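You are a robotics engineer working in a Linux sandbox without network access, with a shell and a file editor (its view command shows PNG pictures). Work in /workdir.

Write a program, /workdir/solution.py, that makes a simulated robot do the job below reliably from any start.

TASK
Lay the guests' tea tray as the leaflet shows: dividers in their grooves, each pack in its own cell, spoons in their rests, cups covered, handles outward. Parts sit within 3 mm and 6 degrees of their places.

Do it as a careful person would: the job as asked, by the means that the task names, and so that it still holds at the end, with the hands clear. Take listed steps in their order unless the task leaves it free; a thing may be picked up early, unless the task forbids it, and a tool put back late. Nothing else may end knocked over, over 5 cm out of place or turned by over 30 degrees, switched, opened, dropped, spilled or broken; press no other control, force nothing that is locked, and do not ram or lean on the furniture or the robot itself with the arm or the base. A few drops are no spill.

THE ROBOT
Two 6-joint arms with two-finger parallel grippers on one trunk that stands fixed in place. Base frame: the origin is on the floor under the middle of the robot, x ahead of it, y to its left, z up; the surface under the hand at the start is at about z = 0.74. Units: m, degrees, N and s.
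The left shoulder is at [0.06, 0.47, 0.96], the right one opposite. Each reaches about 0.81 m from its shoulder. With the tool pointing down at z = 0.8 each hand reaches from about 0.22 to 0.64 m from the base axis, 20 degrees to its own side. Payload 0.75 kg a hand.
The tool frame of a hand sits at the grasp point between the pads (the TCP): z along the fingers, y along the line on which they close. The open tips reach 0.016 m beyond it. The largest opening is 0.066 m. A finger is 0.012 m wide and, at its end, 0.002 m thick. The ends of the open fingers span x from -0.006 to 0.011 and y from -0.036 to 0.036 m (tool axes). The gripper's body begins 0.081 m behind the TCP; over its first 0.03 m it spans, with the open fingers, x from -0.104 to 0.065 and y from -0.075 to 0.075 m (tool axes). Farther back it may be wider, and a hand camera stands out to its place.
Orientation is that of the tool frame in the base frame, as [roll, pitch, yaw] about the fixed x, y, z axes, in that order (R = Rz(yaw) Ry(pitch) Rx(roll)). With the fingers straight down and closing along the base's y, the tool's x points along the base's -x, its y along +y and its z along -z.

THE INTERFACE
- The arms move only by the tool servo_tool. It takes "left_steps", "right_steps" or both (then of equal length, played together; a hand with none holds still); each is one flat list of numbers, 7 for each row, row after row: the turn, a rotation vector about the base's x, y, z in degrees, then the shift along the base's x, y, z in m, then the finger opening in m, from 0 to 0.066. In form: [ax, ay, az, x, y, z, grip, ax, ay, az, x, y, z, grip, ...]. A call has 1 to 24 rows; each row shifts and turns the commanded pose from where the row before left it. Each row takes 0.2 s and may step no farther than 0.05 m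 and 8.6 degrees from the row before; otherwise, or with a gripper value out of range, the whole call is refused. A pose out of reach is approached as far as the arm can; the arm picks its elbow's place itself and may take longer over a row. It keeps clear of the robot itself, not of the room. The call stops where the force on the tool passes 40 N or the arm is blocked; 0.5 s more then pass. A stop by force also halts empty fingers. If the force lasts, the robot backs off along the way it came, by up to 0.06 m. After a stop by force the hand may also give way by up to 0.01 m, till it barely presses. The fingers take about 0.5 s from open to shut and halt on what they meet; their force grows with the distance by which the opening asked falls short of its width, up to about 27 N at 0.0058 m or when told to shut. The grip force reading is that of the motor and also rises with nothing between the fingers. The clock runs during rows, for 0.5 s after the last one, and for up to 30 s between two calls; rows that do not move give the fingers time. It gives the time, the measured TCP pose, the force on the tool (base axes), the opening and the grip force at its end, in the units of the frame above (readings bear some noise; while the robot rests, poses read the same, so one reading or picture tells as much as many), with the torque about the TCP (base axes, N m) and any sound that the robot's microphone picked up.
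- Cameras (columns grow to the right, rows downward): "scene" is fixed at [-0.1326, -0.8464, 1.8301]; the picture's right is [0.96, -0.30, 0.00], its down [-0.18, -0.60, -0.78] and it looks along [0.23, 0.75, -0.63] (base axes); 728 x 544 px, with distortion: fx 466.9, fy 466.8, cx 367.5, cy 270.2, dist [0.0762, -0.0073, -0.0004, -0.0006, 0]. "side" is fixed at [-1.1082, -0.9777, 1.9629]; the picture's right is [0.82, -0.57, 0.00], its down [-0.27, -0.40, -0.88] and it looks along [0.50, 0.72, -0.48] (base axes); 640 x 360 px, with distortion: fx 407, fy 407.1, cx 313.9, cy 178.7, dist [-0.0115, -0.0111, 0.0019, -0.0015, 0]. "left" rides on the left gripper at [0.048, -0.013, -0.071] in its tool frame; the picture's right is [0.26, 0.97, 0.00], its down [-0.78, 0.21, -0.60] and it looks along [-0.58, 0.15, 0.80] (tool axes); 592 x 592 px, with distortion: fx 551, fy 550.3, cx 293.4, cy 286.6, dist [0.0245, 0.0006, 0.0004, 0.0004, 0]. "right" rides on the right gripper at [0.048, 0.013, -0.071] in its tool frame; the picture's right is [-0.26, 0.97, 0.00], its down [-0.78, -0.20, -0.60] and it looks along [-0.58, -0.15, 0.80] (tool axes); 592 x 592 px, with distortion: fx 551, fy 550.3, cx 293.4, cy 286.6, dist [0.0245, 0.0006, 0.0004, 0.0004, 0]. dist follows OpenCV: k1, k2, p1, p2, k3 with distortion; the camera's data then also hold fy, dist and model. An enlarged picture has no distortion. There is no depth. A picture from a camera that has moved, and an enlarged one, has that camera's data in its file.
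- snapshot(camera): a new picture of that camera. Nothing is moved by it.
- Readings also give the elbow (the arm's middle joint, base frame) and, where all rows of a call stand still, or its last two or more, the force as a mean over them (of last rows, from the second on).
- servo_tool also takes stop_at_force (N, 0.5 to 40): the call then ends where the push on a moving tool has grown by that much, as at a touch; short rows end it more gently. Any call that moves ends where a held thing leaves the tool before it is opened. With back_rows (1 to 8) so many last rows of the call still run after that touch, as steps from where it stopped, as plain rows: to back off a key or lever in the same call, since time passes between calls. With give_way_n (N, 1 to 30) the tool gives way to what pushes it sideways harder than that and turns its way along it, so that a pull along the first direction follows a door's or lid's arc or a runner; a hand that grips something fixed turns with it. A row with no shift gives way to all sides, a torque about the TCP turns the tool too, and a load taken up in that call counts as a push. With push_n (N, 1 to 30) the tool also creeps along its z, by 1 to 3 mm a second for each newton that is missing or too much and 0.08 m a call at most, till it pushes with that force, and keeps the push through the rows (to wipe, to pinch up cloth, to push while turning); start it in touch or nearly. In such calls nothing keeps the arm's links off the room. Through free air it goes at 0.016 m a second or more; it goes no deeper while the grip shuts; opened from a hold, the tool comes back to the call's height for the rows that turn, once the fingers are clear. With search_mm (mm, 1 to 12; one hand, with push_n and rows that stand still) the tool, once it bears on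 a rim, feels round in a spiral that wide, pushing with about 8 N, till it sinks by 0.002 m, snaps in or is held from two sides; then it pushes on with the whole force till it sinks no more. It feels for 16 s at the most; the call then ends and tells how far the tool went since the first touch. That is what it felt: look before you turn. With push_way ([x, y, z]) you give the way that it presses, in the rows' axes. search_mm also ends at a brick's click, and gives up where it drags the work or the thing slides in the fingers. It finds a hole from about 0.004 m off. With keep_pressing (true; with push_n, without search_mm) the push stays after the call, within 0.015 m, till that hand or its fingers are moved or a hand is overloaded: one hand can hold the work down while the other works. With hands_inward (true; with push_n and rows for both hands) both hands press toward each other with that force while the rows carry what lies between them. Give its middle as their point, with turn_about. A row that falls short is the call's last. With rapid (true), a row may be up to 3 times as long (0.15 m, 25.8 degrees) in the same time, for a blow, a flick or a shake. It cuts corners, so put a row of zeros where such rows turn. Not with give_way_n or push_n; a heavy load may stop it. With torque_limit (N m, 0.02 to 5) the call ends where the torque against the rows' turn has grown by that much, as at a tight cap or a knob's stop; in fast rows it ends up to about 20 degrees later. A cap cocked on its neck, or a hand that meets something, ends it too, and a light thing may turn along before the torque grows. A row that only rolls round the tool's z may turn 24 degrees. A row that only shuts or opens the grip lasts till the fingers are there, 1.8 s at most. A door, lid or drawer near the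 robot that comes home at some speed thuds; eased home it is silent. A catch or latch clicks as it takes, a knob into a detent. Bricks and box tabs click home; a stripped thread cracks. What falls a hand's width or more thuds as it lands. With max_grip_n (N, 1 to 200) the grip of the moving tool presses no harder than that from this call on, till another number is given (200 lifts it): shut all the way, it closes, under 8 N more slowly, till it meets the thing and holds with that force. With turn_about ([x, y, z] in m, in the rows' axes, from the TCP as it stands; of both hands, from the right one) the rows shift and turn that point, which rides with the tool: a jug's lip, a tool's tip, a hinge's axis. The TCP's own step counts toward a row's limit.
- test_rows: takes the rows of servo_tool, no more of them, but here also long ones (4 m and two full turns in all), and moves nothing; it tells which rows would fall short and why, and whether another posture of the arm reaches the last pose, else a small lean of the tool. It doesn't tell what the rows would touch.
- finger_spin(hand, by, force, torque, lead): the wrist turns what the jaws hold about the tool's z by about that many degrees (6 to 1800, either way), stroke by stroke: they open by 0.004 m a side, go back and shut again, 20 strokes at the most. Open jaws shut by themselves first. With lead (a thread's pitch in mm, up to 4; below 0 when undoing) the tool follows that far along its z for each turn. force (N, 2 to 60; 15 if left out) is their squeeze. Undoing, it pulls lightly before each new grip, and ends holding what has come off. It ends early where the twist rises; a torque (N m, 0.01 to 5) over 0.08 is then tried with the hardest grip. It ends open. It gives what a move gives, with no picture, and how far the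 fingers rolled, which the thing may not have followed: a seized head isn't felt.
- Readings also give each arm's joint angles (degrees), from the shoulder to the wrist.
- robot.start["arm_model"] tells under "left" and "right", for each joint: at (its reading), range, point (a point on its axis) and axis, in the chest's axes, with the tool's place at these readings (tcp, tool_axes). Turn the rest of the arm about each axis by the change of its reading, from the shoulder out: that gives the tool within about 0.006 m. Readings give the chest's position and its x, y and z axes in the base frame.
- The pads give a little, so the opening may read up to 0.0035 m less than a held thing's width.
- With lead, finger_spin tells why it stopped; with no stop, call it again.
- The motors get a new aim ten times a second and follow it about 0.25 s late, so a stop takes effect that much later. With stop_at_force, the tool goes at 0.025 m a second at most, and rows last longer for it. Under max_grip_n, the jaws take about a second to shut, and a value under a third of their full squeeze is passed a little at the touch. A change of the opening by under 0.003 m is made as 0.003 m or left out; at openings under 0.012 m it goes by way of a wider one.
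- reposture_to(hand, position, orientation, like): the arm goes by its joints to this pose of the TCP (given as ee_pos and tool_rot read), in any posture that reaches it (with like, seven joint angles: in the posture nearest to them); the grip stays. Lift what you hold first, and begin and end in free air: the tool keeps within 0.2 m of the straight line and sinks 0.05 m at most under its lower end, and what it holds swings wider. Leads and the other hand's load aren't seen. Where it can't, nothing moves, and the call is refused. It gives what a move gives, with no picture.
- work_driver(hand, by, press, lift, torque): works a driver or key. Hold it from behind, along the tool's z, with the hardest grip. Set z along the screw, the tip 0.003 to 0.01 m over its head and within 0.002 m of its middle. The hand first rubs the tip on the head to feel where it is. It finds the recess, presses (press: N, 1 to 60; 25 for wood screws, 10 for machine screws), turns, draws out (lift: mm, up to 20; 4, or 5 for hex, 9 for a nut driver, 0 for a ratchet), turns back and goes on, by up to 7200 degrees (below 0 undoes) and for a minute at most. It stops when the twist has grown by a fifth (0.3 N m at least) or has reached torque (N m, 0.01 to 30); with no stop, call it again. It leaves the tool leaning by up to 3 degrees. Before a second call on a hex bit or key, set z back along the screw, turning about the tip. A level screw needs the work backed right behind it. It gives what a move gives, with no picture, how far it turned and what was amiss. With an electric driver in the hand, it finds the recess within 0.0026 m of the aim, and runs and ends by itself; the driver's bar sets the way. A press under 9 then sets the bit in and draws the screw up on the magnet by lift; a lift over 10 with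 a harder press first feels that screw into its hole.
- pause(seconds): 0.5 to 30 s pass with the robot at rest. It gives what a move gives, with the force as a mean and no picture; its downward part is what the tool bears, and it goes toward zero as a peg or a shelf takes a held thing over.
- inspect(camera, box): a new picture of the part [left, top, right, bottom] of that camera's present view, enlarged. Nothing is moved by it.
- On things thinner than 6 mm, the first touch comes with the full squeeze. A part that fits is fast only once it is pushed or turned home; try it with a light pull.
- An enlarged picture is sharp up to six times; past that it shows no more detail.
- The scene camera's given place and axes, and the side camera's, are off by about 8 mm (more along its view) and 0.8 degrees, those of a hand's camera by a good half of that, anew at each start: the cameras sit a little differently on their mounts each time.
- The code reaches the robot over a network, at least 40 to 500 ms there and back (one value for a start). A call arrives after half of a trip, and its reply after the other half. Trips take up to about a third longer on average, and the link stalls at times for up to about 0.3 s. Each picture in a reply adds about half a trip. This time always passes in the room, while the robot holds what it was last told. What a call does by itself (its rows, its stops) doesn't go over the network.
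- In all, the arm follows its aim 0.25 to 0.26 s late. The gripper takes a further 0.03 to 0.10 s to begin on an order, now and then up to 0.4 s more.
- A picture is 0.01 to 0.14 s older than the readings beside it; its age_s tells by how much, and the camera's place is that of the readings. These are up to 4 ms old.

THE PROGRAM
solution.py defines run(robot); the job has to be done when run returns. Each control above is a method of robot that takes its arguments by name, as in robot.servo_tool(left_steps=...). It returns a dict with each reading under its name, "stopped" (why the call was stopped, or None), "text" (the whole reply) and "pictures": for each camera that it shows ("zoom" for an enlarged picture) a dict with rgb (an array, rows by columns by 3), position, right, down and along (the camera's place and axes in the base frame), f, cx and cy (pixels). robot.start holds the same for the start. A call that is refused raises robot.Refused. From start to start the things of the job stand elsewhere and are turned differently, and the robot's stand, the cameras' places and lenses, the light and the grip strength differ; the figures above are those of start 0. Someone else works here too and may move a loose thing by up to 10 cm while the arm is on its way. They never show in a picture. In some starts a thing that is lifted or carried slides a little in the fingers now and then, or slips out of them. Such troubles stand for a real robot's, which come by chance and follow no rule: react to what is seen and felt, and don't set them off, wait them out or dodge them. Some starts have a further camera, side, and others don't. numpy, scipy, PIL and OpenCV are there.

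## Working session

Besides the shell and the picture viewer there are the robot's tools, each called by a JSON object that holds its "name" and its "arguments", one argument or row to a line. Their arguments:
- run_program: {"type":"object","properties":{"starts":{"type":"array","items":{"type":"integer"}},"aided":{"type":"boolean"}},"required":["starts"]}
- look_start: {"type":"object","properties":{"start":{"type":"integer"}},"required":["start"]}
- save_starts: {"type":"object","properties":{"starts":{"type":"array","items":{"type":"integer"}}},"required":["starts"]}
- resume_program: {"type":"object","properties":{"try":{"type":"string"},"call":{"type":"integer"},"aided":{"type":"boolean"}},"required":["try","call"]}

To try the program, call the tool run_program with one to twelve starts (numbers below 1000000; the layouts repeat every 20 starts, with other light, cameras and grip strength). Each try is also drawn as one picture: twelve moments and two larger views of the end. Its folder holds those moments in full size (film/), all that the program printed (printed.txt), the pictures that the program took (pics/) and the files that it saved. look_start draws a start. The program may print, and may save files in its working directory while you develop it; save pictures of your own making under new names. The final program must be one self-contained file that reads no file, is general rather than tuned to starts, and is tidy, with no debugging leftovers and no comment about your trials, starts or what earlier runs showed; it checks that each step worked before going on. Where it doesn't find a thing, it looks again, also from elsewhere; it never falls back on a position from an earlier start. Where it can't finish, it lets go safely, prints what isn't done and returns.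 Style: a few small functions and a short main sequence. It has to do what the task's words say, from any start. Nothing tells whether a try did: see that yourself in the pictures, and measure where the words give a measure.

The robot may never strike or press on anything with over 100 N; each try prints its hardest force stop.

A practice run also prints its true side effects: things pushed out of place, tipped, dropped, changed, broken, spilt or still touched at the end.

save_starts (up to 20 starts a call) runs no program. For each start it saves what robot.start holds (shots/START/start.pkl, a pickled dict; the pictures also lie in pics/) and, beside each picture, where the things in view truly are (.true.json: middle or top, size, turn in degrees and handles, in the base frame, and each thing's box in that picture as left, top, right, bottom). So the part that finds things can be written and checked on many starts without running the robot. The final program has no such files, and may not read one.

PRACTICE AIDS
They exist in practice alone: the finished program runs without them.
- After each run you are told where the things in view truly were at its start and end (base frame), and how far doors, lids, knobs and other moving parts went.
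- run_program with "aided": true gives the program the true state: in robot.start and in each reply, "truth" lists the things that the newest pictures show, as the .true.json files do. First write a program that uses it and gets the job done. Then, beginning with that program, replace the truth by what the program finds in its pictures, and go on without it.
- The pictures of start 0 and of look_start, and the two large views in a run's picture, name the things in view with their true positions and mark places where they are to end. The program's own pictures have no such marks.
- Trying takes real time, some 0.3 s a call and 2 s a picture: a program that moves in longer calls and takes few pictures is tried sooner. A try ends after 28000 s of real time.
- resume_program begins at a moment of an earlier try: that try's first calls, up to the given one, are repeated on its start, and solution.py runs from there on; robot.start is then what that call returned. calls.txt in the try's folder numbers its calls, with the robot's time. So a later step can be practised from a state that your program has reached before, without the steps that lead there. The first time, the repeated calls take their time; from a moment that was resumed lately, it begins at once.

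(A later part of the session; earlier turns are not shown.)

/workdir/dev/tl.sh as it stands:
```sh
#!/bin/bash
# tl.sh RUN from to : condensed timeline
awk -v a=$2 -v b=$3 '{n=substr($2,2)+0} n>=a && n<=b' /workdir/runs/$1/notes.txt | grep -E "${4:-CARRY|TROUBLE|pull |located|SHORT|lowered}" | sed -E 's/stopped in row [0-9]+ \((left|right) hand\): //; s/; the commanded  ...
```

{"name": "run_program", "arguments": {
  "starts": [19,21,23,26,33,35,37,38,49,52],
  "aided": true
}}

```text
start 19: the program ran to its end; ended at 1501 s after 965 calls; force stops 0; side effects: none; picture: runs/032_start19/film.png
truly, at the start (base frame, m): tea tray middle [0.465, 0.086, 0.765], turned -87.0 degrees; divider middle [0.502, 0.476, 0.772], turned -90.0 degrees; divider middle [0.502, 0.401, 0.772], turned -90.0 degrees; divider middle [0.501, 0.326, 0.772], turned -90.0 degrees; green tea pack middle [0.606, 0.369, 0.781], turned -90.0 degrees; breakfast tea pack middle [0.503, 0.542, 0.777], turned 179.0 degrees; coffee pack middle [0.606, 0.305, 0.781], turned -90.0 degrees; sugar pack middle [0.607, 0.433, 0.781], turned -90.0 degrees; tea cup middle [0.628, -0.173, 0.781], turned -86.0 degrees; cup cover middle [0.5, -0.336, 0.762], turned 147.0 degrees; milk portion middle [0.359, 0.489, 0.762], turned 89.0 degrees; coffee spoon middle [0.442, -0.168, 0.761], turned -86.0 degrees; tea cup middle [0.655, -0.296, 0.781], turned 53.0 degrees; cup cover middle [0.393, -0.299, 0.762], turned 52.0 degrees; milk portion middle [0.419, 0.304, 0.762], turned 83.0 degrees; coffee spoon middle [0.446, -0.223, 0.761], turned -86.0 degrees
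truly, at the end (base frame, m): tea tray middle [0.445, 0.048, 0.765], turned -87.0 degrees; divider middle [0.514, 0.166, 0.784], turned 93.0 degrees; divider middle [0.517, 0.128, 0.784], turned -87.0 degrees; divider middle [0.519, 0.089, 0.784], turned -87.0 degrees; green tea pack middle [0.514, 0.184, 0.793], turned -87.0 degrees; breakfast tea pack middle [0.515, 0.147, 0.793], turned 93.0 degrees; coffee pack middle [0.518, 0.108, 0.793], turned -86.0 degrees; sugar pack middle [0.519, 0.071, 0.793], turned -87.0 degrees; tea cup middle [0.41, -0.074, 0.783], turned -90.0 degrees; cup cover middle [0.41, -0.062, 0.824], turned 141.0 degrees; milk portion middle [0.367, 0.043, 0.764], turned -35.0 degrees; coffee spoon middle [0.397, 0.096, 0.773], turned -87.0 degrees; tea cup middle [0.4, 0.166, 0.783], turned 93.0 degrees; cup cover middle [0.399, 0.154, 0.824], turned -65.0 degrees; milk portion middle [0.425, 0.045, 0.764], turned 33.0 degrees; coffee spoon middle [0.401, -0.005, 0.773], turned -89.0 degrees
cpu 176 s, 249 MB

start 21: the program ran to its end; ended at 1586 s after 929 calls; force stops 0; side effects: none; picture: runs/032_start21/film.png
truly, at the start (base frame, m): tea tray middle [0.414, 0.092, 0.765], turned -90.0 degrees; divider middle [0.458, 0.477, 0.772], turned -90.0 degrees; divider middle [0.458, 0.402, 0.772], turned -90.0 degrees; divider middle [0.458, 0.327, 0.772], turned -90.0 degrees; green tea pack middle [0.563, 0.37, 0.781], turned -90.0 degrees; breakfast tea pack middle [0.556, 0.452, 0.781], turned -166.0 degrees; coffee pack middle [0.651, 0.257, 0.756], turned -101.0 degrees; sugar pack middle [0.665, 0.416, 0.756], turned 161.0 degrees; tea cup middle [0.616, -0.168, 0.781], turned 19.0 degrees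; cup cover middle [0.457, -0.308, 0.762], turned -115.0 degrees; milk portion middle [0.391, 0.483, 0.762], turned -4.0 degrees; coffee spoon middle [0.386, -0.147, 0.761], turned -91.0 degrees; tea cup middle [0.568, -0.288, 0.781], turned -91.0 degrees; cup cover middle [0.347, -0.308, 0.762], turned -115.0 degrees; coffee spoon middle [0.385, -0.202, 0.761], turned -91.0 degrees; sealed water bottle middle [0.49, -0.199, 0.819], turned -91.0 degrees
truly, at the end (base frame, m): tea tray middle [0.386, 0.06, 0.765], turned -90.0 degrees; divider middle [0.463, 0.136, 0.784], turned -90.0 degrees; divider middle [0.463, 0.174, 0.784], turned -90.0 degrees; divider middle [0.462, 0.098, 0.784], turned -90.0 degrees; green tea pack middle [0.463, 0.192, 0.793], turned -90.0 degrees; breakfast tea pack middle [0.463, 0.154, 0.793], turned 90.0 degrees; coffee pack middle [0.463, 0.118, 0.793], turned 90.0 degrees; sugar pack middle [0.463, 0.08, 0.793], turned 90.0 degrees; tea cup middle [0.346, 0.179, 0.783], turned 90.0 degrees; cup cover middle [0.346, -0.047, 0.824], turned -131.0 degrees; milk portion middle [0.368, 0.059, 0.764], turned -24.0 degrees; coffee spoon middle [0.341, 0.111, 0.773], turned -90.0 degrees; tea cup middle [0.345, -0.059, 0.783], turned -89.0 degrees; cup cover middle [0.347, 0.167, 0.824], turned 97.0 degrees; milk portion middle [0.308, 0.062, 0.764], turned -58.0 degrees; coffee spoon middle [0.34, 0.01, 0.773], turned -91.0 degrees
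cpu 267 s, 282 MB

start 23: the program ran to its end; ended at 2124 s after 889 calls; force stops 0; side effects: none; picture: runs/032_start23/film.png
truly, at the start (base frame, m): tea tray middle [0.488, 0.031, 0.765], turned 178.0 degrees; divider middle [0.458, 0.488, 0.772], turned -92.0 degrees; divider middle [0.455, 0.413, 0.772], turned -92.0 degrees; divider middle [0.452, 0.338, 0.772], turned -92.0 degrees; green tea pack middle [0.559, 0.378, 0.781], turned -92.0 degrees; breakfast tea pack middle [0.563, 0.506, 0.781], turned -92.0 degrees; coffee pack middle [0.572, 0.311, 0.781], turned 42.0 degrees; sugar pack middle [0.6, 0.44, 0.781], turned 36.0 degrees; tea cup middle [0.596, -0.164, 0.781], turned 28.0 degrees; cup cover middle [0.455, -0.305, 0.762], turned -90.0 degrees; milk portion middle [0.433, 0.262, 0.756], turned 173.0 degrees; coffee spoon middle [0.366, -0.145, 0.761], turned -90.0 degrees; tea cup middle [0.566, -0.302, 0.781], turned 49.0 degrees; cup cover middle [0.364, -0.286, 0.762], turned -24.0 degrees; milk portion middle [0.316, 0.36, 0.762], turned -59.0 degrees; coffee spoon middle [0.366, -0.2, 0.761], turned -90.0 degrees
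truly, at the end (base frame, m): tea tray middle [0.406, 0.069, 0.765], turned -179.0 degrees; divider middle [0.445, -0.007, 0.784], turned 1.0 degrees; divider middle [0.521, -0.006, 0.784], turned -179.0 degrees; green tea pack middle [0.541, -0.006, 0.793], turned 1.0 degrees; breakfast tea pack middle [0.503, -0.007, 0.793], turned 1.0 degrees; coffee pack middle [0.464, -0.006, 0.793], turned 1.0 degrees; sugar pack middle [0.426, -0.005, 0.795], turned 1.0 degrees; tea cup middle [0.596, -0.164, 0.781], turned 28.0 degrees; cup cover middle [0.455, -0.305, 0.762], turned -90.0 degrees; milk portion middle [0.406, 0.145, 0.764], turned 126.0 degrees; coffee spoon middle [0.364, -0.144, 0.767], turned 0.0 degrees; tea cup middle [0.566, -0.302, 0.781], turned 49.0 degrees; cup cover middle [0.364, -0.286, 0.762], turned -24.0 degrees; milk portion middle [0.407, 0.086, 0.764], turned -140.0 degrees; coffee spoon middle [0.363, -0.169, 0.75], turned -99.0 degrees; sealed water bottle middle [0.415, -0.066, 0.811], turned -76.0 degrees
CRASH TimeoutError: cap
cpu 809 s, 273 MB

start 26: the program ran to its end; ended at 1477 s after 914 calls; force stops 0; side effects: none; picture: runs/032_start26/film.png
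truly, at the start (base frame, m): tea tray middle [0.378, 0.139, 0.765], turned -90.0 degrees; divider middle [0.423, 0.532, 0.772], turned -93.0 degrees; divider middle [0.418, 0.458, 0.772], turned -93.0 degrees; divider middle [0.414, 0.383, 0.772], turned -93.0 degrees; green tea pack middle [0.551, 0.417, 0.781], turned -9.0 degrees; breakfast tea pack middle [0.529, 0.547, 0.781], turned -93.0 degrees; coffee pack middle [0.574, 0.34, 0.779], turned 108.0 degrees; sugar pack middle [0.525, 0.483, 0.781], turned -93.0 degrees; tea cup middle [0.565, -0.121, 0.781], turned -99.0 degrees; cup cover middle [0.43, -0.287, 0.762], turned 82.0 degrees; milk portion middle [0.31, 0.561, 0.762], turned 111.0 degrees; coffee spoon middle [0.345, -0.098, 0.761], turned -97.0 degrees; tea cup middle [0.527, -0.261, 0.781], turned 4.0 degrees; cup cover middle [0.317, -0.305, 0.762], turned 40.0 degrees; milk portion middle [0.295, 0.407, 0.762], turned -5.0 degrees; coffee spoon middle [0.339, -0.153, 0.761], turned -97.0 degrees
truly, at the end (base frame, m): tea tray middle [0.378, 0.139, 0.765], turned -90.0 degrees; divider middle [0.454, 0.215, 0.784], turned 90.0 degrees; divider middle [0.454, 0.252, 0.784], turned -91.0 degrees; divider middle [0.454, 0.176, 0.784], turned -91.0 degrees; green tea pack middle [0.456, 0.271, 0.793], turned -91.0 degrees; breakfast tea pack middle [0.454, 0.233, 0.793], turned 90.0 degrees; coffee pack middle [0.455, 0.195, 0.793], turned 88.0 degrees; sugar pack middle [0.454, 0.157, 0.793], turned -91.0 degrees; tea cup middle [0.338, 0.021, 0.783], turned -88.0 degrees; cup cover middle [0.338, 0.247, 0.824], turned -122.0 degrees; milk portion middle [0.361, 0.139, 0.764], turned 4.0 degrees; coffee spoon middle [0.333, 0.189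, 0.773], turned -90.0 degrees; tea cup middle [0.338, 0.26, 0.783], turned 89.0 degrees; cup cover middle [0.336, 0.031, 0.824], turned 30.0 degrees; milk portion middle [0.3, 0.139, 0.764], turned -110.0 degrees; coffee spoon middle [0.332, 0.089, 0.773], turned -91.0 degrees
cpu 209 s, 250 MB

start 33: the program ran to its end; ended at 1699 s after 948 calls; force stops 0; side effects: none; picture: runs/032_start33/film.png
truly, at the start (base frame, m): tea tray middle [0.481, 0.082, 0.765], turned -87.0 degrees; divider middle [0.459, 0.48, 0.772], turned -90.0 degrees; divider middle [0.459, 0.405, 0.772], turned -90.0 degrees; divider middle [0.459, 0.33, 0.772], turned -90.0 degrees; green tea pack middle [0.598, 0.378, 0.781], turned -70.0 degrees; breakfast tea pack middle [0.664, 0.49, 0.756], turned 178.0 degrees; coffee pack middle [0.564, 0.309, 0.781], turned -90.0 degrees; sugar pack middle [0.556, 0.461, 0.781], turned -171.0 degrees; tea cup middle [0.604, -0.229, 0.781], turned -132.0 degrees; cup cover middle [0.44, -0.313, 0.762], turned 60.0 degrees; milk portion middle [0.297, 0.309, 0.758], turned 87.0 degrees; coffee spoon middle [0.402, -0.157, 0.761], turned -92.0 degrees; tea cup middle [0.623, -0.328, 0.781], turned 0.0 degrees; cup cover middle [0.336, -0.371, 0.761], turned -53.0 degrees; milk portion middle [0.345, 0.403, 0.762], turned -35.0 degrees; coffee spoon middle [0.4, -0.212, 0.761], turned -92.0 degrees
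truly, at the end (base frame, m): tea tray middle [0.39, 0.065, 0.765], turned -84.0 degrees; divider middle [0.454, 0.186, 0.784], turned -84.0 degrees; divider middle [0.462, 0.111, 0.784], turned 96.0 degrees; divider middle [0.457, 0.148, 0.784], turned -84.0 degrees; green tea pack middle [0.451, 0.204, 0.793], turned -84.0 degrees; breakfast tea pack middle [0.457, 0.167, 0.793], turned -84.0 degrees; coffee pack middle [0.459, 0.13, 0.793], turned 96.0 degrees; sugar pack middle [0.463, 0.093, 0.793], turned 96.0 degrees; tea cup middle [0.363, -0.057, 0.783], turned -85.0 degrees; cup cover middle [0.363, -0.045, 0.824], turned 98.0 degrees; milk portion middle [0.312, 0.057, 0.764], turned 2.0 degrees; coffee spoon middle [0.34, 0.111, 0.773], turned -84.0 degrees; tea cup middle [0.338, 0.18, 0.783], turned 95.0 degrees; cup cover middle [0.339, 0.168, 0.824], turned 117.0 degrees; milk portion middle [0.372, 0.063, 0.764], turned -104.0 degrees; coffee spoon middle [0.349, 0.012, 0.773], turned -85.0 degrees
cpu 211 s, 255 MB

start 35: the program ran to its end; ended at 1648 s after 1068 calls; force stops 0; side effects: none; picture: runs/032_start35/film.png
truly, at the start (base frame, m): tea tray middle [0.481, 0.082, 0.765], turned -97.0 degrees; divider middle [0.459, 0.48, 0.772], turned -90.0 degrees; divider middle [0.459, 0.405, 0.772], turned -90.0 degrees; divider middle [0.459, 0.33, 0.772], turned -90.0 degrees; green tea pack middle [0.564, 0.373, 0.781], turned -90.0 degrees; breakfast tea pack middle [0.621, 0.522, 0.779], turned -45.0 degrees; coffee pack middle [0.564, 0.309, 0.781], turned -90.0 degrees; sugar pack middle [0.575, 0.443, 0.781], turned 56.0 degrees; tea cup middle [0.59, -0.251, 0.781], turned 33.0 degrees; cup cover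 middle [0.466, -0.31, 0.762], turned 0.0 degrees; milk portion middle [0.354, 0.484, 0.762], turned -136.0 degrees; coffee spoon middle [0.382, -0.159, 0.761], turned -95.0 degrees; tea cup middle [0.611, -0.366, 0.777], turned 33.0 degrees; cup cover middle [0.375, -0.336, 0.762], turned 0.0 degrees; milk portion middle [0.297, 0.382, 0.758], turned -3.0 degrees; coffee spoon middle [0.378, -0.214, 0.761], turned -95.0 degrees
truly, at the end (base frame, m): tea tray middle [0.405, 0.066, 0.765], turned -94.0 degrees; divider middle [0.49, 0.174, 0.784], turned -94.0 degrees; divider middle [0.487, 0.135, 0.784], turned -94.0 degrees; divider middle [0.484, 0.097, 0.784], turned -94.0 degrees; green tea pack middle [0.49, 0.193, 0.793], turned -94.0 degrees; breakfast tea pack middle [0.488, 0.153, 0.793], turned -94.0 degrees; coffee pack middle [0.485, 0.116, 0.793], turned -96.0 degrees; sugar pack middle [0.482, 0.078, 0.793], turned -94.0 degrees; tea cup middle [0.356, -0.051, 0.783], turned -94.0 degrees; cup cover middle [0.357, -0.038, 0.824], turned 17.0 degrees; milk portion middle [0.386, 0.067, 0.764], turned 131.0 degrees; coffee spoon middle [0.363, 0.119, 0.773], turned -94.0 degrees; tea cup middle [0.373, 0.187, 0.783], turned 87.0 degrees; cup cover middle [0.372, 0.176, 0.824], turned -152.0 degrees; milk portion middle [0.327, 0.073, 0.764], turned -115.0 degrees; coffee spoon middle [0.355, 0.018, 0.773], turned -94.0 degrees
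cpu 204 s, 268 MB

start 37: the program ran to its end; ended at 1228 s after 818 calls; force stops 0; side effects: none; picture: runs/032_start37/film.png
truly, at the start (base frame, m): tea tray middle [0.454, 0.024, 0.765], turned -89.0 degrees; divider middle [0.471, 0.438, 0.772], turned -90.0 degrees; divider middle [0.471, 0.363, 0.772], turned -90.0 degrees; divider middle [0.471, 0.288, 0.772], turned -90.0 degrees; green tea pack middle [0.576, 0.331, 0.781], turned -90.0 degrees; breakfast tea pack middle [0.576, 0.459, 0.781], turned -90.0 degrees; coffee pack middle [0.576, 0.267, 0.781], turned -90.0 degrees; sugar pack middle [0.576, 0.395, 0.781], turned -90.0 degrees; tea cup middle [0.583, -0.298, 0.781], turned 31.0 degrees; cup cover middle [0.469, -0.382, 0.762], turned -93.0 degrees; milk portion middle [0.368, 0.432, 0.762], turned 98.0 degrees; coffee spoon middle [0.389, -0.217, 0.761], turned -93.0 degrees; tea cup middle [0.564, -0.43, 0.781], turned -145.0 degrees; cup cover middle [0.325, -0.341, 0.762], turned -72.0 degrees; milk portion middle [0.344, 0.355, 0.762], turned 149.0 degrees; coffee spoon middle [0.385, -0.272, 0.761], turned -93.0 degrees
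truly, at the end (base frame, m): tea tray middle [0.414, 0.004, 0.765], turned -89.0 degrees; green tea pack middle [0.488, 0.137, 0.793], turned -90.0 degrees; breakfast tea pack middle [0.488, 0.1, 0.793], turned -90.0 degrees; coffee pack middle [0.488, 0.063, 0.793], turned -89.0 degrees; sugar pack middle [0.489, 0.023, 0.793], turned -90.0 degrees; tea cup middle [0.373, 0.123, 0.783], turned 90.0 degrees; cup cover middle [0.373, 0.111, 0.824], turned 27.0 degrees; milk portion middle [0.337, 0.003, 0.764], turned -7.0 degrees; coffee spoon middle [0.368, 0.053, 0.773], turned -90.0 degrees; tea cup middle [0.375, -0.117, 0.783], turned -88.0 degrees; cup cover middle [0.376, -0.106, 0.824], turned -55.0 degrees; milk portion middle [0.397, 0.003, 0.764], turned 30.0 degrees; coffee spoon middle [0.369, -0.047, 0.773], turned -90.0 degrees; sealed water bottle middle [0.484, -0.106, 0.821], turned 40.0 degrees; shower cap pack middle [0.399, 0.535, 0.749], turned -96.0 degrees; parts board middle [0.471, 0.363, 0.752], turned -90.0 degrees
cpu 176 s, 270 MB

start 38: the program ran to its end; ended at 1156 s after 583 calls; force stops 0; side effects: none; picture: runs/032_start38/film.png
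truly, at the start (base frame, m): tea tray middle [0.457, 0.02, 0.765], turned -86.0 degrees; divider middle [0.459, 0.43, 0.772], turned -90.0 degrees; divider middle [0.459, 0.355, 0.772], turned -90.0 degrees; divider middle [0.459, 0.28, 0.772], turned -90.0 degrees; green tea pack middle [0.564, 0.323, 0.781], turned -90.0 degrees; breakfast tea pack middle [0.619, 0.518, 0.756], turned 52.0 degrees; coffee pack middle [0.582, 0.25, 0.781], turned 171.0 degrees; sugar pack middle [0.59, 0.415, 0.781], turned -66.0 degrees; tea cup middle [0.569, -0.224, 0.781], turned -90.0 degrees; cup cover middle [0.474, -0.365, 0.762], turned -90.0 degrees; milk portion middle [0.31, 0.444, 0.762], turned -22.0 degrees; coffee spoon middle [0.384, -0.205, 0.761], turned -90.0 degrees; tea cup middle [0.59, -0.357, 0.781], turned -162.0 degrees; cup cover middle [0.37, -0.422, 0.761], turned 79.0 degrees; milk portion middle [0.277, 0.248, 0.756], turned -49.0 degrees; coffee spoon middle [0.384, -0.26, 0.761], turned -90.0 degrees
truly, at the end (base frame, m): tea tray middle [0.417, 0.025, 0.765], turned -85.0 degrees; divider middle [0.486, 0.106, 0.784], turned -86.0 degrees; divider middle [0.489, 0.068, 0.784], turned 95.0 degrees; divider middle [0.481, 0.148, 0.778], turned 5.0 degrees; green tea pack middle [0.549, 0.32, 0.781], turned -92.0 degrees; breakfast tea pack middle [0.619, 0.518, 0.756], turned 52.0 degrees; coffee pack middle [0.565, 0.246, 0.781], turned 170.0 degrees; sugar pack middle [0.578, 0.41, 0.781], turned -69.0 degrees; tea cup middle [0.569, -0.224, 0.781], turned -90.0 degrees; cup cover middle [0.474, -0.365, 0.762], turned -90.0 degrees; milk portion middle [0.3, 0.45, 0.762], turned -24.0 degrees; coffee spoon middle [0.384, -0.205, 0.761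], turned -90.0 degrees; tea cup middle [0.59, -0.357, 0.781], turned -162.0 degrees; cup cover middle [0.37, -0.422, 0.761], turned 79.0 degrees; milk portion middle [0.276, 0.249, 0.756], turned -50.0 degrees; coffee spoon middle [0.384, -0.26, 0.761], turned -90.0 degrees
Not done: divider
Not done: green tea
Not done: breakfast tea
Not done: coffee
Not done: sugar
Not done: bottle
Not done: milk
Not done: milk
Not done: spoon
Not done: spoon
Not done: cup
Not done: cup
Not done: cover
Not done: cover
cpu 196 s, 274 MB

start 49: the program ran to its end; ended at 2103 s after 1225 calls; force stops 0; side effects: none; picture: runs/032_start49/film.png
truly, at the start (base frame, m): tea tray middle [0.521, 0.043, 0.765], turned 176.0 degrees; divider middle [0.509, 0.43, 0.772], turned -90.0 degrees; divider middle [0.509, 0.355, 0.772], turned -90.0 degrees; divider middle [0.509, 0.28, 0.772], turned -90.0 degrees; green tea pack middle [0.638, 0.324, 0.781], turned 75.0 degrees; breakfast tea pack middle [0.632, 0.464, 0.781], turned -55.0 degrees; coffee pack middle [0.642, 0.236, 0.781], turned 116.0 degrees; sugar pack middle [0.614, 0.387, 0.781], turned -90.0 degrees; tea cup middle [0.625, -0.223, 0.781], turned -85.0 degrees; cup cover middle [0.556, -0.411, 0.762], turned -50.0 degrees; milk portion middle [0.408, 0.469, 0.762], turned -15.0 degrees; coffee spoon middle [0.439, -0.22, 0.761], turned -85.0 degrees; tea cup middle [0.671, -0.327, 0.781], turned 33.0 degrees; cup cover middle [0.38, -0.356, 0.762], turned 1.0 degrees; milk portion middle [0.401, 0.353, 0.762], turned 134.0 degrees; coffee spoon middle [0.444, -0.275, 0.761], turned -85.0 degrees
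truly, at the end (base frame, m): tea tray middle [0.489, 0.052, 0.765], turned 176.0 degrees; divider middle [0.597, -0.033, 0.784], turned 176.0 degrees; divider middle [0.558, -0.03, 0.784], turned -4.0 degrees; divider middle [0.521, -0.027, 0.784], turned -4.0 degrees; green tea pack middle [0.638, 0.324, 0.781], turned 75.0 degrees; breakfast tea pack middle [0.577, -0.031, 0.793], turned 175.0 degrees; coffee pack middle [0.539, -0.028, 0.793], turned 176.0 degrees; sugar pack middle [0.503, -0.026, 0.793], turned -4.0 degrees; tea cup middle [0.61, 0.083, 0.783], turned -6.0 degrees; cup cover middle [0.597, 0.085, 0.824], turned -55.0 degrees; milk portion middle [0.49, 0.07, 0.764], turned -35.0 degrees; coffee spoon middle [0.542, 0.094, 0.773], turned 175.0 degrees; tea cup middle [0.373, 0.102, 0.783], turned 173.0 degrees; cup cover middle [0.384, 0.101, 0.824], turned 116.0 degrees; milk portion middle [0.494, 0.131, 0.764], turned 178.0 degrees; coffee spoon middle [0.442, 0.102, 0.773], turned 176.0 degrees
CRASH TimeoutError: cap
cpu 361 s, 366 MB

start 52: the program ran to its end; ended at 2105 s after 1159 calls; force stops 1, the hardest at 40 N; side effects: tea sugar is still touched; picture: runs/032_start52/film.png
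truly, at the start (base frame, m): tea tray middle [0.488, 0.129, 0.765], turned -92.0 degrees; divider middle [0.415, 0.536, 0.772], turned -87.0 degrees; divider middle [0.419, 0.461, 0.772], turned -87.0 degrees; divider middle [0.422, 0.386, 0.772], turned -87.0 degrees; green tea pack middle [0.525, 0.434, 0.781], turned -87.0 degrees; breakfast tea pack middle [0.608, 0.595, 0.756], turned -68.0 degrees; coffee pack middle [0.563, 0.374, 0.781], turned 170.0 degrees; sugar pack middle [0.522, 0.498, 0.781], turned -87.0 degrees; tea cup middle [0.571, -0.206, 0.78], turned 103.0 degrees; cup cover middle [0.436, -0.245, 0.762], turned 10.0 degrees; milk portion middle [0.35, 0.552, 0.762], turned -70.0 degrees; coffee spoon middle [0.341, -0.113, 0.761], turned -93.0 degrees; tea cup middle [0.557, -0.299, 0.781], turned -5.0 degrees; cup cover middle [0.295, -0.303, 0.762], turned -6.0 degrees; milk portion middle [0.286, 0.425, 0.762], turned 27.0 degrees; coffee spoon middle [0.339, -0.168, 0.761], turned -93.0 degrees
truly, at the end (base frame, m): tea tray middle [0.345, 0.079, 0.765], turned -102.0 degrees; divider middle [0.442, 0.175, 0.784], turned 78.0 degrees; divider middle [0.43, 0.109, 0.777], turned -12.0 degrees; divider middle [0.434, 0.138, 0.784], turned 78.0 degrees; green tea pack middle [0.546, 0.437, 0.781], turned -88.0 degrees; breakfast tea pack middle [0.621, 0.598, 0.756], turned -125.0 degrees; coffee pack middle [0.559, 0.377, 0.764], turned 127.0 degrees; sugar pack middle [0.424, 0.082, 0.843], turned 79.0 degrees; tea cup middle [0.566, -0.225, 0.779], turned 111.0 degrees; cup cover middle [0.428, -0.27, 0.762], turned 11.0 degrees; milk portion middle [0.369, 0.556, 0.762], turned -70.0 degrees; coffee spoon middle [0.332, -0.138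, 0.761], turned -92.0 degrees; tea cup middle [0.55, -0.322, 0.781], turned -4.0 degrees; cup cover middle [0.288, -0.329, 0.762], turned -5.0 degrees; milk portion middle [0.306, 0.432, 0.762], turned 27.0 degrees; coffee spoon middle [0.33, -0.193, 0.761], turned -92.0 degrees
CRASH TimeoutError: cap
cpu 320 s, 249 MB
```

```bash
cd /workdir; cp -r src tmp/src_032; python dev/sum.py 032 | cut -c1-150; python dev/sl.py 032 | sed 's/032_start//; s/carry [0-9]* dt [0-9]* //' | cut -c1-130
```

```text
032_start19 1500s 966c carries 19 slips 0 trouble 3 reviews 11 short 0  bottle:unseen milk:[ 1.9 -2.1  0. ] y0 t0 worst 1.6 | cpu 176 s, 249 MB;
032_start21 1586s 930c carries 29 slips 0 trouble 8 reviews 16 short 0  bottle:unseen worst 2.0 | cpu 267 s, 282 MB;
032_start23 2124s 890c carries 16 slips 0 trouble 5 reviews 34 short 0  sugar:[ 0.3 -1.7  2. ] y0 t4 bottle:unseen spoon:[ 95.7 257.7  -6. ] y-1 t91 s
032_start26 1477s 915c carries 25 slips 0 trouble 5 reviews 14 short 0  bottle:unseen worst 2.2 | cpu 209 s, 250 MB;
032_start33 1698s 949c carries 22 slips 0 trouble 6 reviews 16 short 0  bottle:unseen worst 2.2 | cpu 211 s, 255 MB;
032_start35 1648s 1069c carries 26 slips 1 trouble 8 reviews 16 short 1  bottle:unseen worst 2.5 | cpu 204 s, 268 MB;
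032_start37 1228s 819c carries 21 slips 0 trouble 4 reviews 12 short 0  worst 1.6 | cpu 176 s, 270 MB;
032_start38 1156s 584c carries 27 slips 0 trouble 25 reviews 38 short 0  divider:[-3.  -1.5 -6. ] y-90 t88 green:[-149.4   81.2  -12. ] y-7 t0 breakfa
032_start49 2102s 1226c carries 34 slips 0 trouble 7 reviews 27 short 0  green:[   3.3 -357.7  -12. ] y79 t0 bottle:unseen cover:[ 2.6 -0.5 -0. ] y0 t
032_start52 2104s 1160c carries 30 slips 1 trouble 23 reviews 51 short 4  divider:[-9.   0.9 -7. ] y-90 t89 green:[-259.    46.2  -12. ] y14 t0 breakf
19 519 spoon way 0.08/0.27 z 63 -> [ 0.441 -0.168  0.021] d 0.08 0 found ['536  0.58 ']
19 740 spoon way 0.21/0.22 z 71 -> [ 0.411 -0.086  0.022] d 0.07 1 found ['757  0.61 ']
19 880 cover way 0.24/0.50 z 78 -> [ 0.332 -0.248  0.014] d 0.07 0 found ['897  0.53 ']
21 97 divider way 0.16/0.27 z 106 -> [0.534 0.233 0.002] d 0.06 90 found ['114  0.65 ']
21 434 milk way 0.19/0.42 z 63 -> [0.39  0.357 0.022] d 0.05 0 found ['451  0.57 ']
21 612 spoon way 0.08/0.23 z 63 -> [ 0.384 -0.192  0.027] d 0.08 0 found ['629  0.58 ']
21 684 cup way 0.08/0.43 z 93 -> [ 0.566 -0.16   0.041] d 0.05 0 found ['701  0.64 ']
21 784 cover way 0.32/0.48 z 138 -> [ 0.286 -0.14   0.014] d 0.15 180 found ['801  0.54 ']
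23 71 divider way 0.33/0.36 z 120 -> [0.551 0.082 0.025] d 0.07 83 found ['88  0.75 ']
23 185 divider way 0.31/0.42 z 112 -> [0.504 0.153 0.024] d 0.06 96 found ['202  0.72 ']
23 461 bottle way 0.17/0.26 z 163 -> None  None found []
23 768 milk way 0.08/0.28 z 58 -> [0.433 0.262 0.016] d 0.07 81 found ['786  0.65 ']
23 857 spoon way 0.08/0.31 z 60 -> [ 0.364 -0.144  0.027] d 0.02 91 found ['874  0.60 ']
26 480 spoon way 0.15/0.25 z 64 -> [ 0.329 -0.075  0.01 ] d 0.06 180 found ['497  0.65 ']
26 698 cup way 0.08/0.27 z 93 -> [ 0.519 -0.089  0.042] d 0.03 17 found ['715  0.61 ']
26 767 cover way 0.11/0.33 z 63 -> [ 0.438 -0.258  0.022] d 0.07 0 found ['784  0.60 ']
26 856 cover way 0.26/0.34 z 105 -> [ 0.377 -0.06   0.02 ] d 0.00 15 found ['873  0.59 ']
33 72 divider way 0.00/0.22 z 95 -> [0.46  0.33  0.032] d 0.00 0 found ['89  0.60 ']
33 167 divider way 0.02/0.29 z 97 -> [0.459 0.449 0.026] d 0.02 90 found ['184  0.67 ']
33 277 coffee way 0.17/0.21 z 147 -> [0.54  0.185 0.033] d 0.06 0 found ['294  0.72 ']
33 347 breakfast tea way 0.26/0.49 z 83 -> [0.438 0.425 0.04 ] d 0.06 90 found ['365  0.72 ']
33 457 bottle way 0.14/0.14 z 139 -> None  None found ['475  0.48 ']
33 776 cup way 0.30/0.31 z 102 -> [ 0.362 -0.064  0.051] d 0.02 13 found ['793  0.57 ']
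35 195 divider way 0.21/0.31 z 93 -> [0.464 0.322 0.026] d 0.05 90 found ['212  0.65 ']
35 375 breakfast tea way 0.19/0.39 z 129 -> [0.564 0.459 0.032] d 0.12 90 found ['392  0.67 ']
35 477 green tea way 0.02/0.19 z 90 -> [0.577 0.373 0.041] d 0.03 0 found ['494  0.69 ']
35 539 bottle way 0.00/0.17 z 117 -> None  None found []
35 681 spoon way 0.17/0.28 z 75 -> [ 0.365 -0.059  0.022] d 0.06 1 found ['698  0.60 ']
35 935 cover way 0.16/0.49 z 95 -> [ 0.413 -0.259  0.022] d 0.09 0 found ['952  0.48 ']
35 961 cover way 0.15/0.51 z 81 -> [ 0.355 -0.257  0.024] d 0.06 4 found ['978  0.51 ']
37 75 divider way 0.10/0.25 z 101 -> [0.47  0.204 0.002] d 0.05 90 found ['92  0.73 ']
37 374 bottle way 0.01/0.16 z 119 -> None  None found []
37 434 milk way 0.27/0.36 z 83 -> [0.381 0.172 0.04 ] d 0.08 0 found ['452  0.72 ']
37 590 spoon way 0.08/0.22 z 59 -> [ 0.386 -0.248  0.01 ] d 0.06 180 found ['607  0.56 ']
38 79 divider way 0.21/0.22 z 125 -> [0.481 0.148 0.038] d 0.07 88 found ['108  0.47 ']
49 168 divider way 0.26/0.46 z 105 -> [0.591 0.222 0.008] d 0.05 88 found ['186  0.64 ']
49 199 divider way 0.35/0.38 z 123 -> [0.539 0.039 0.036] d 0.04 86 found ['217  0.64 ']
49 747 milk way 0.00/0.29 z 58 -> [0.401 0.351 0.022] d 0.01 0 found ['764  0.62 ']
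49 852 spoon way 0.01/0.18 z 60 -> [ 0.446 -0.274  0.021] d 0.00 0 found ['869  0.58 ']
49 1052 cup way 0.31/0.39 z 85 -> [ 0.425 -0.113  0.033] d 0.04 0 found ['1070  0.62 ']
52 122 divider way 0.01/0.43 z 98 -> [0.417 0.536 0.032] d 0.02 0 found ['139  0.66 ']
52 194 divider way 0.24/0.36 z 116 -> [0.53  0.28  0.002] d 0.07 90 found ['211  0.73 ']
52 960 divider way 0.13/0.14 z 106 -> [0.43  0.109 0.037] d 0.02 91 found ['1029  0.49 ']
52 1125 sugar way 0.21/0.44 z 128 -> [0.607 0.326 0.033] d 0.03 0 found ['1142  0.71 ']
```

```bash
cd /workdir && dev/tl.sh 032_start49 1 760 "CARRY|TROUBLE \(|pull |SHORT|pulled" 135 | head -48
```

```text
#134 pull [-45. 0. 0.]
#134 pull grip left 9.98 [167. 15.82 35.6 ] 10.00
#145 pulled [19.44 11.48 0.09] [10.2 -5.9 -1.1]
#146 pulled [18.48 11.3 0.04] [2.8 9.2 5.7]
#147 pulled [13.79 8.45 0.18] [ 9.2 -2.9 -0.8]
#159 CARRY divider left 16.98 [0.52 0.43] 0.34 [ 0.52 -0.03] 0.00 lean [40.32 40. ] 56.50 
#170 TROUBLE ('divider',) the held thing left the tool (hook)
#186 CARRY divider left 17.35 [0.51 0.35] 0.44 [ 0.52 -0.03] 0.00 lean [39.95 40. ] 56.50 
#201 TROUBLE ('divider',) the held thing left the tool (hook)
#217 CARRY divider left 19.42 [0.52 0.05] 86.24 [0.4 0.06] 90.00 lean [36.02 22. ] 56.50 press
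#233 TROUBLE ('divider',) the grip missed
#247 CARRY divider left 18.28 [0.57 0.21] 88.12 [0.42 0.01] 90.00 lean [18.68 14. ] 56.50 press
#270 CARRY divider right 8.52 [0.46 0.01] 90.00 [ 0.6 -0.04] 0.00 lean [42. 48.] 56.50 press
#310 CARRY divider left 11.59 [0.52 0.43] 0.37 [ 0.56 -0.03] 0.00 lean [56.29 56. ] 56.50 press
#315 TROUBLE ('divider',) it is not where it was
#389 CARRY divider left 21.02 [0.52 0.05] 88.50 [0.42 0.01] 90.00 lean [40.57 30. ] 56.50 press
#406 CARRY divider right 10.68 [0.46 0.01] 90.00 [ 0.56 -0.03] 0.00 lean [42. 48.] 56.50 press
#436 CARRY divider left 5.66 [0.51 0.28] 0.52 [ 0.52 -0.03] 0.00 lean [40.41 40. ] 56.50 
#484 CARRY green tea left inf [0.64 0.32] 0.31 [0.64 0.32] 0.31 lean [176.02 176.02] 48 
#496 CARRY breakfast tea left 10.37 [0.64 0.46] 0.43 [0.39 0.04] 0.00 lean [8.33 8. ] 48 
#515 CARRY breakfast tea right 5.38 [0.39 0.04] 0.00 [ 0.58 -0.03] 0.00 lean [40. 40.] 48 
#553 CARRY coffee left 9.21 [0.65 0.23] 0.87 [0.35 0.03] 0.00 lean [16.75 16. ] 48 
#570 CARRY coffee right 3.31 [0.35 0.03] 0.00 [ 0.54 -0.03] 0.00 lean [24. 24.] 48 
#605 CARRY sugar left 3.82 [0.62 0.38] 0.52 [ 0.5 -0.03] 0.00 lean [32.22 32. ] 48 
#653 CARRY green tea left inf [0.64 0.32] 0.53 [0.64 0.32] 0.53 lean [175.54 175.54] 48 
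#673 CARRY green tea left inf [0.64 0.32] 0.12 [0.64 0.32] 0.12 lean [175.89 175.89] 48 
#693 CARRY bottle right 0.62 [ 0.55 -0.27] 0.26 [ 0.38 -0.01] 0.00 lean [8.03 8. ] 52.20 
#738 CARRY milk left 2.10 [0.41 0.35] 0.63 [0.49 0.07] 0.00 lean [7.52 8. ] 34.50 
#749 TROUBLE ('milk',) the held thing left the tool (hook)
```

```bash
cd /workdir && dev/tl.sh 032_start52 1 620 "CARRY|TROUBLE|pull |SHORT|pulled|rim gr|fixture 0" 135 | head -70
```

```text
#41 pull [-180. -30. 0.]
#41 pull grip right 53.32 [ 167. -104.5 36.5] 0.00
#48 rim gripped 5.90
#49 pulled [17.86 0.14 1.28] [ 8. 6.9 -4.7]
#50 SHORT ["right hand out of reach, approached as far as the arm can: row 4 (row 4: the arm would meet the robot's body; short by 0.00
#50 pulled [15.57 -1.74 1.36] [ 7.3 6.9 -6.5]
#51 SHORT ["right hand out of reach, approached as far as the arm can: row 1 (row 1: the arm would meet the robot's body; short by 0.00
#51 pulled [14.96 -1.85 1.26] [ 7.4 5.3 -5. ]
#52 SHORT ["right hand out of reach, approached as far as the arm can: row 1 (row 1: the arm would meet the robot's body; short by 0.00
#55 SHORT ["right hand out of reach, approached as far as the arm can: row 1 (row 1: the arm would meet the robot's body; short by 0.01
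#66 fixture 0 [(0.1), (0.71)] mm[16.1 24.4 0.1] deg[-0.0 -0.0 -9.1]
#66 CARRY divider left 1.07 [0.43 0.38] 2.18 [0.43 0.1 ] 0.00 lean [2.18 0. ] 56.50 
#84 TROUBLE in put the tray is not where it was 55.80 [428.3 93.08 841.5 ]
#92 TROUBLE ('divider',) the tray is not where it was
#100 fixture 0 [(0.69), (0.69)] mm[0.0 -0.0 -0.0] deg[-0.0 0.0 0.0]
#108 fixture 0 [(0.65), (0.65)] mm[-0.1 -0.0 -0.0] deg[-0.0 -0.0 -0.1]
#108 CARRY divider left 1.46 [0.42 0.53] 0.83 [0.43 0.1 ] 0.00 lean [8.81 8. ] 56.50 
#122 TROUBLE in put the held thing left the tool (hook) 0.00 [423.15 522.15 838.12]
#124 TROUBLE ('divider',) the held thing left the tool (hook)
#139 CARRY divider left 3.26 [0.42 0.54] 2.07 [0.43 0.1 ] 0.00 lean [13.93 16. ] 56.50 
#158 TROUBLE in put the tray is not where it was 56.10 [430.04 99.58 845.97]
#168 TROUBLE ('divider',) the tray is not where it was
#176 fixture 0 [(0.71), (0.71)] mm[0.2 0.1 0.2] deg[-0.0 0.0 0.1]
#184 fixture 0 [(0.7), (0.7)] mm[0.2 -0.2 0.2] deg[-0.0 0.0 0.0]
#184 CARRY divider left 3.49 [0.42 0.46] 1.22 [0.43 0.1 ] 0.00 lean [14.79 16. ] 56.50 
#194 TROUBLE in put the held thing left the tool (hook) 0.00 [482.27 228.1 855.82]
#196 TROUBLE ('divider',) the held thing left the tool (hook)
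#211 fixture 0 [(0.66), (0.66)] mm[-0.1 0.1 -0.0] deg[-0.0 -0.0 -0.1]
#211 CARRY divider left 4.23 [0.42 0.54] 2.07 [0.43 0.1 ] 0.00 lean [26.07 24. ] 56.50 
#214 TROUBLE ('divider',) it is not where it was
#226 CARRY divider left 5.51 [0.41 0.53] 20.79 [0.43 0.1 ] 0.00 lean [34.22 24. ] 56.50 
#239 TROUBLE in put the tray is not where it was 55.80 [431.2 105.81 839.55]
#247 TROUBLE ('divider',) the tray is not where it was
#255 fixture 0 [(0.66), (0.66)] mm[-0.2 0.3 0.1] deg[-0.0 -0.0 0.0]
#263 fixture 0 [(0.69), (0.69)] mm[-0.1 0.0 0.0] deg[-0.0 0.0 0.0]
#263 CARRY divider left 6.70 [0.41 0.53] 20.79 [0.43 0.1 ] 0.00 lean [13.02 8. ] 3.70 
#276 TROUBLE in put the tray is not where it was 3.00 [431.07 98.47 846.84]
#284 TROUBLE ('divider',) the tray is not where it was
#293 fixture 0 [(0.72), (0.72)] mm[-0.1 -0.1 0.1] deg[0.0 -0.0 -0.0]
#301 fixture 0 [(0.66), (0.66)] mm[0.3 -0.1 0.0] deg[-0.0 -0.0 -0.0]
#301 CARRY divider left 7.42 [0.41 0.53] 20.79 [0.43 0.1 ] 0.00 lean [47.68 40. ] 56.50 
#315 TROUBLE in put the tray is not where it was 55.80 [431.2 100.92 844.35]
#323 TROUBLE ('divider',) the tray is not where it was
#331 fixture 0 [(0.68), (0.68)] mm[0.0 -0.2 0.2] deg[-0.0 -0.0 -0.0]
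#340 fixture 0 [(0.72), (0.72)] mm[-0.0 0.1 0.2] deg[-0.0 -0.0 0.0]
#340 CARRY divider left 8.36 [0.41 0.53] 20.79 [0.43 0.1 ] 0.00 lean [23.51 16. ] 56.50 
#357 TROUBLE in put the tray is not where it was 55.80 [427.95 93.06 845.02]
#365 TROUBLE ('divider',) the tray is not where it was
#373 fixture 0 [(0.69), (0.69)] mm[0.0 -0.2 0.0] deg[-0.0 0.0 -0.0]
#381 fixture 0 [(0.68), (0.68)] mm[0.0 0.3 -0.0] deg[-0.0 -0.0 -0.0]
#381 CARRY divider left 8.58 [0.41 0.53] 20.79 [0.43 0.1 ] 0.00 lean [23.51 16. ] 56.50 
#397 TROUBLE in put the tray is not where it was 56.10 [431.01 102.73 841.79]
#405 TROUBLE ('divider',) the tray is not where it was
#413 fixture 0 [(0.7), (0.7)] mm[-0.0 -0.1 0.1] deg[-0.0 -0.0 0.1]
#421 fixture 0 [(0.71), (0.71)] mm[-0.2 0.2 0.1] deg[-0.0 -0.0 0.0]
#421 CARRY divider left 9.07 [0.41 0.53] 20.79 [0.43 0.1 ] 0.00 lean [47.54 48. ] 56.50 
#436 TROUBLE in put the tray is not where it was 55.80 [432.15 110.88 837.98]
#445 TROUBLE ('divider',) the tray is not where it was
#453 fixture 0 [(0.73), (0.73)] mm[0.3 -0.2 0.0] deg[-0.0 -0.0 -0.1]
#461 fixture 0 [(0.71), (0.71)] mm[-0.4 0.2 0.0] deg[-0.0 0.0 0.0]
#461 CARRY divider left 1.59 [0.41 0.53] 20.79 [0.44 0.14] 0.00 lean [23.58 8. ] 56.50 
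#464 TROUBLE ('divider',) it is not where it was
#476 CARRY divider left 7.60 [0.43 0.47] 55.93 [0.44 0.14] 0.00 lean [ 7.93 48. ] 56.50 press
#484 TROUBLE ('divider',) the force on the tool passed its limit at 40 N (the readings are from after the stop)
#495 CARRY divider left 10.43 [0.44 0.43] 88.39 [0.44 0.14] 0.00 lean [32.39 56. ] 56.50 press
#528 CARRY divider left 7.56 [0.44 0.47] 55.93 [0.45 0.17] 0.00 lean [ 7.93 48. ] 56.50 press
#533 TROUBLE ('divider',) it is not where it was
#545 CARRY divider left 1.13 [0.44 0.54] 0.85 [0.45 0.17] 0.00 lean [0.85 0. ] 56.50 
#561 TROUBLE in put the tray is not where it was 55.80 [444.58 170.41 842.42]
#570 TROUBLE ('divider',) the tray is not where it was
```

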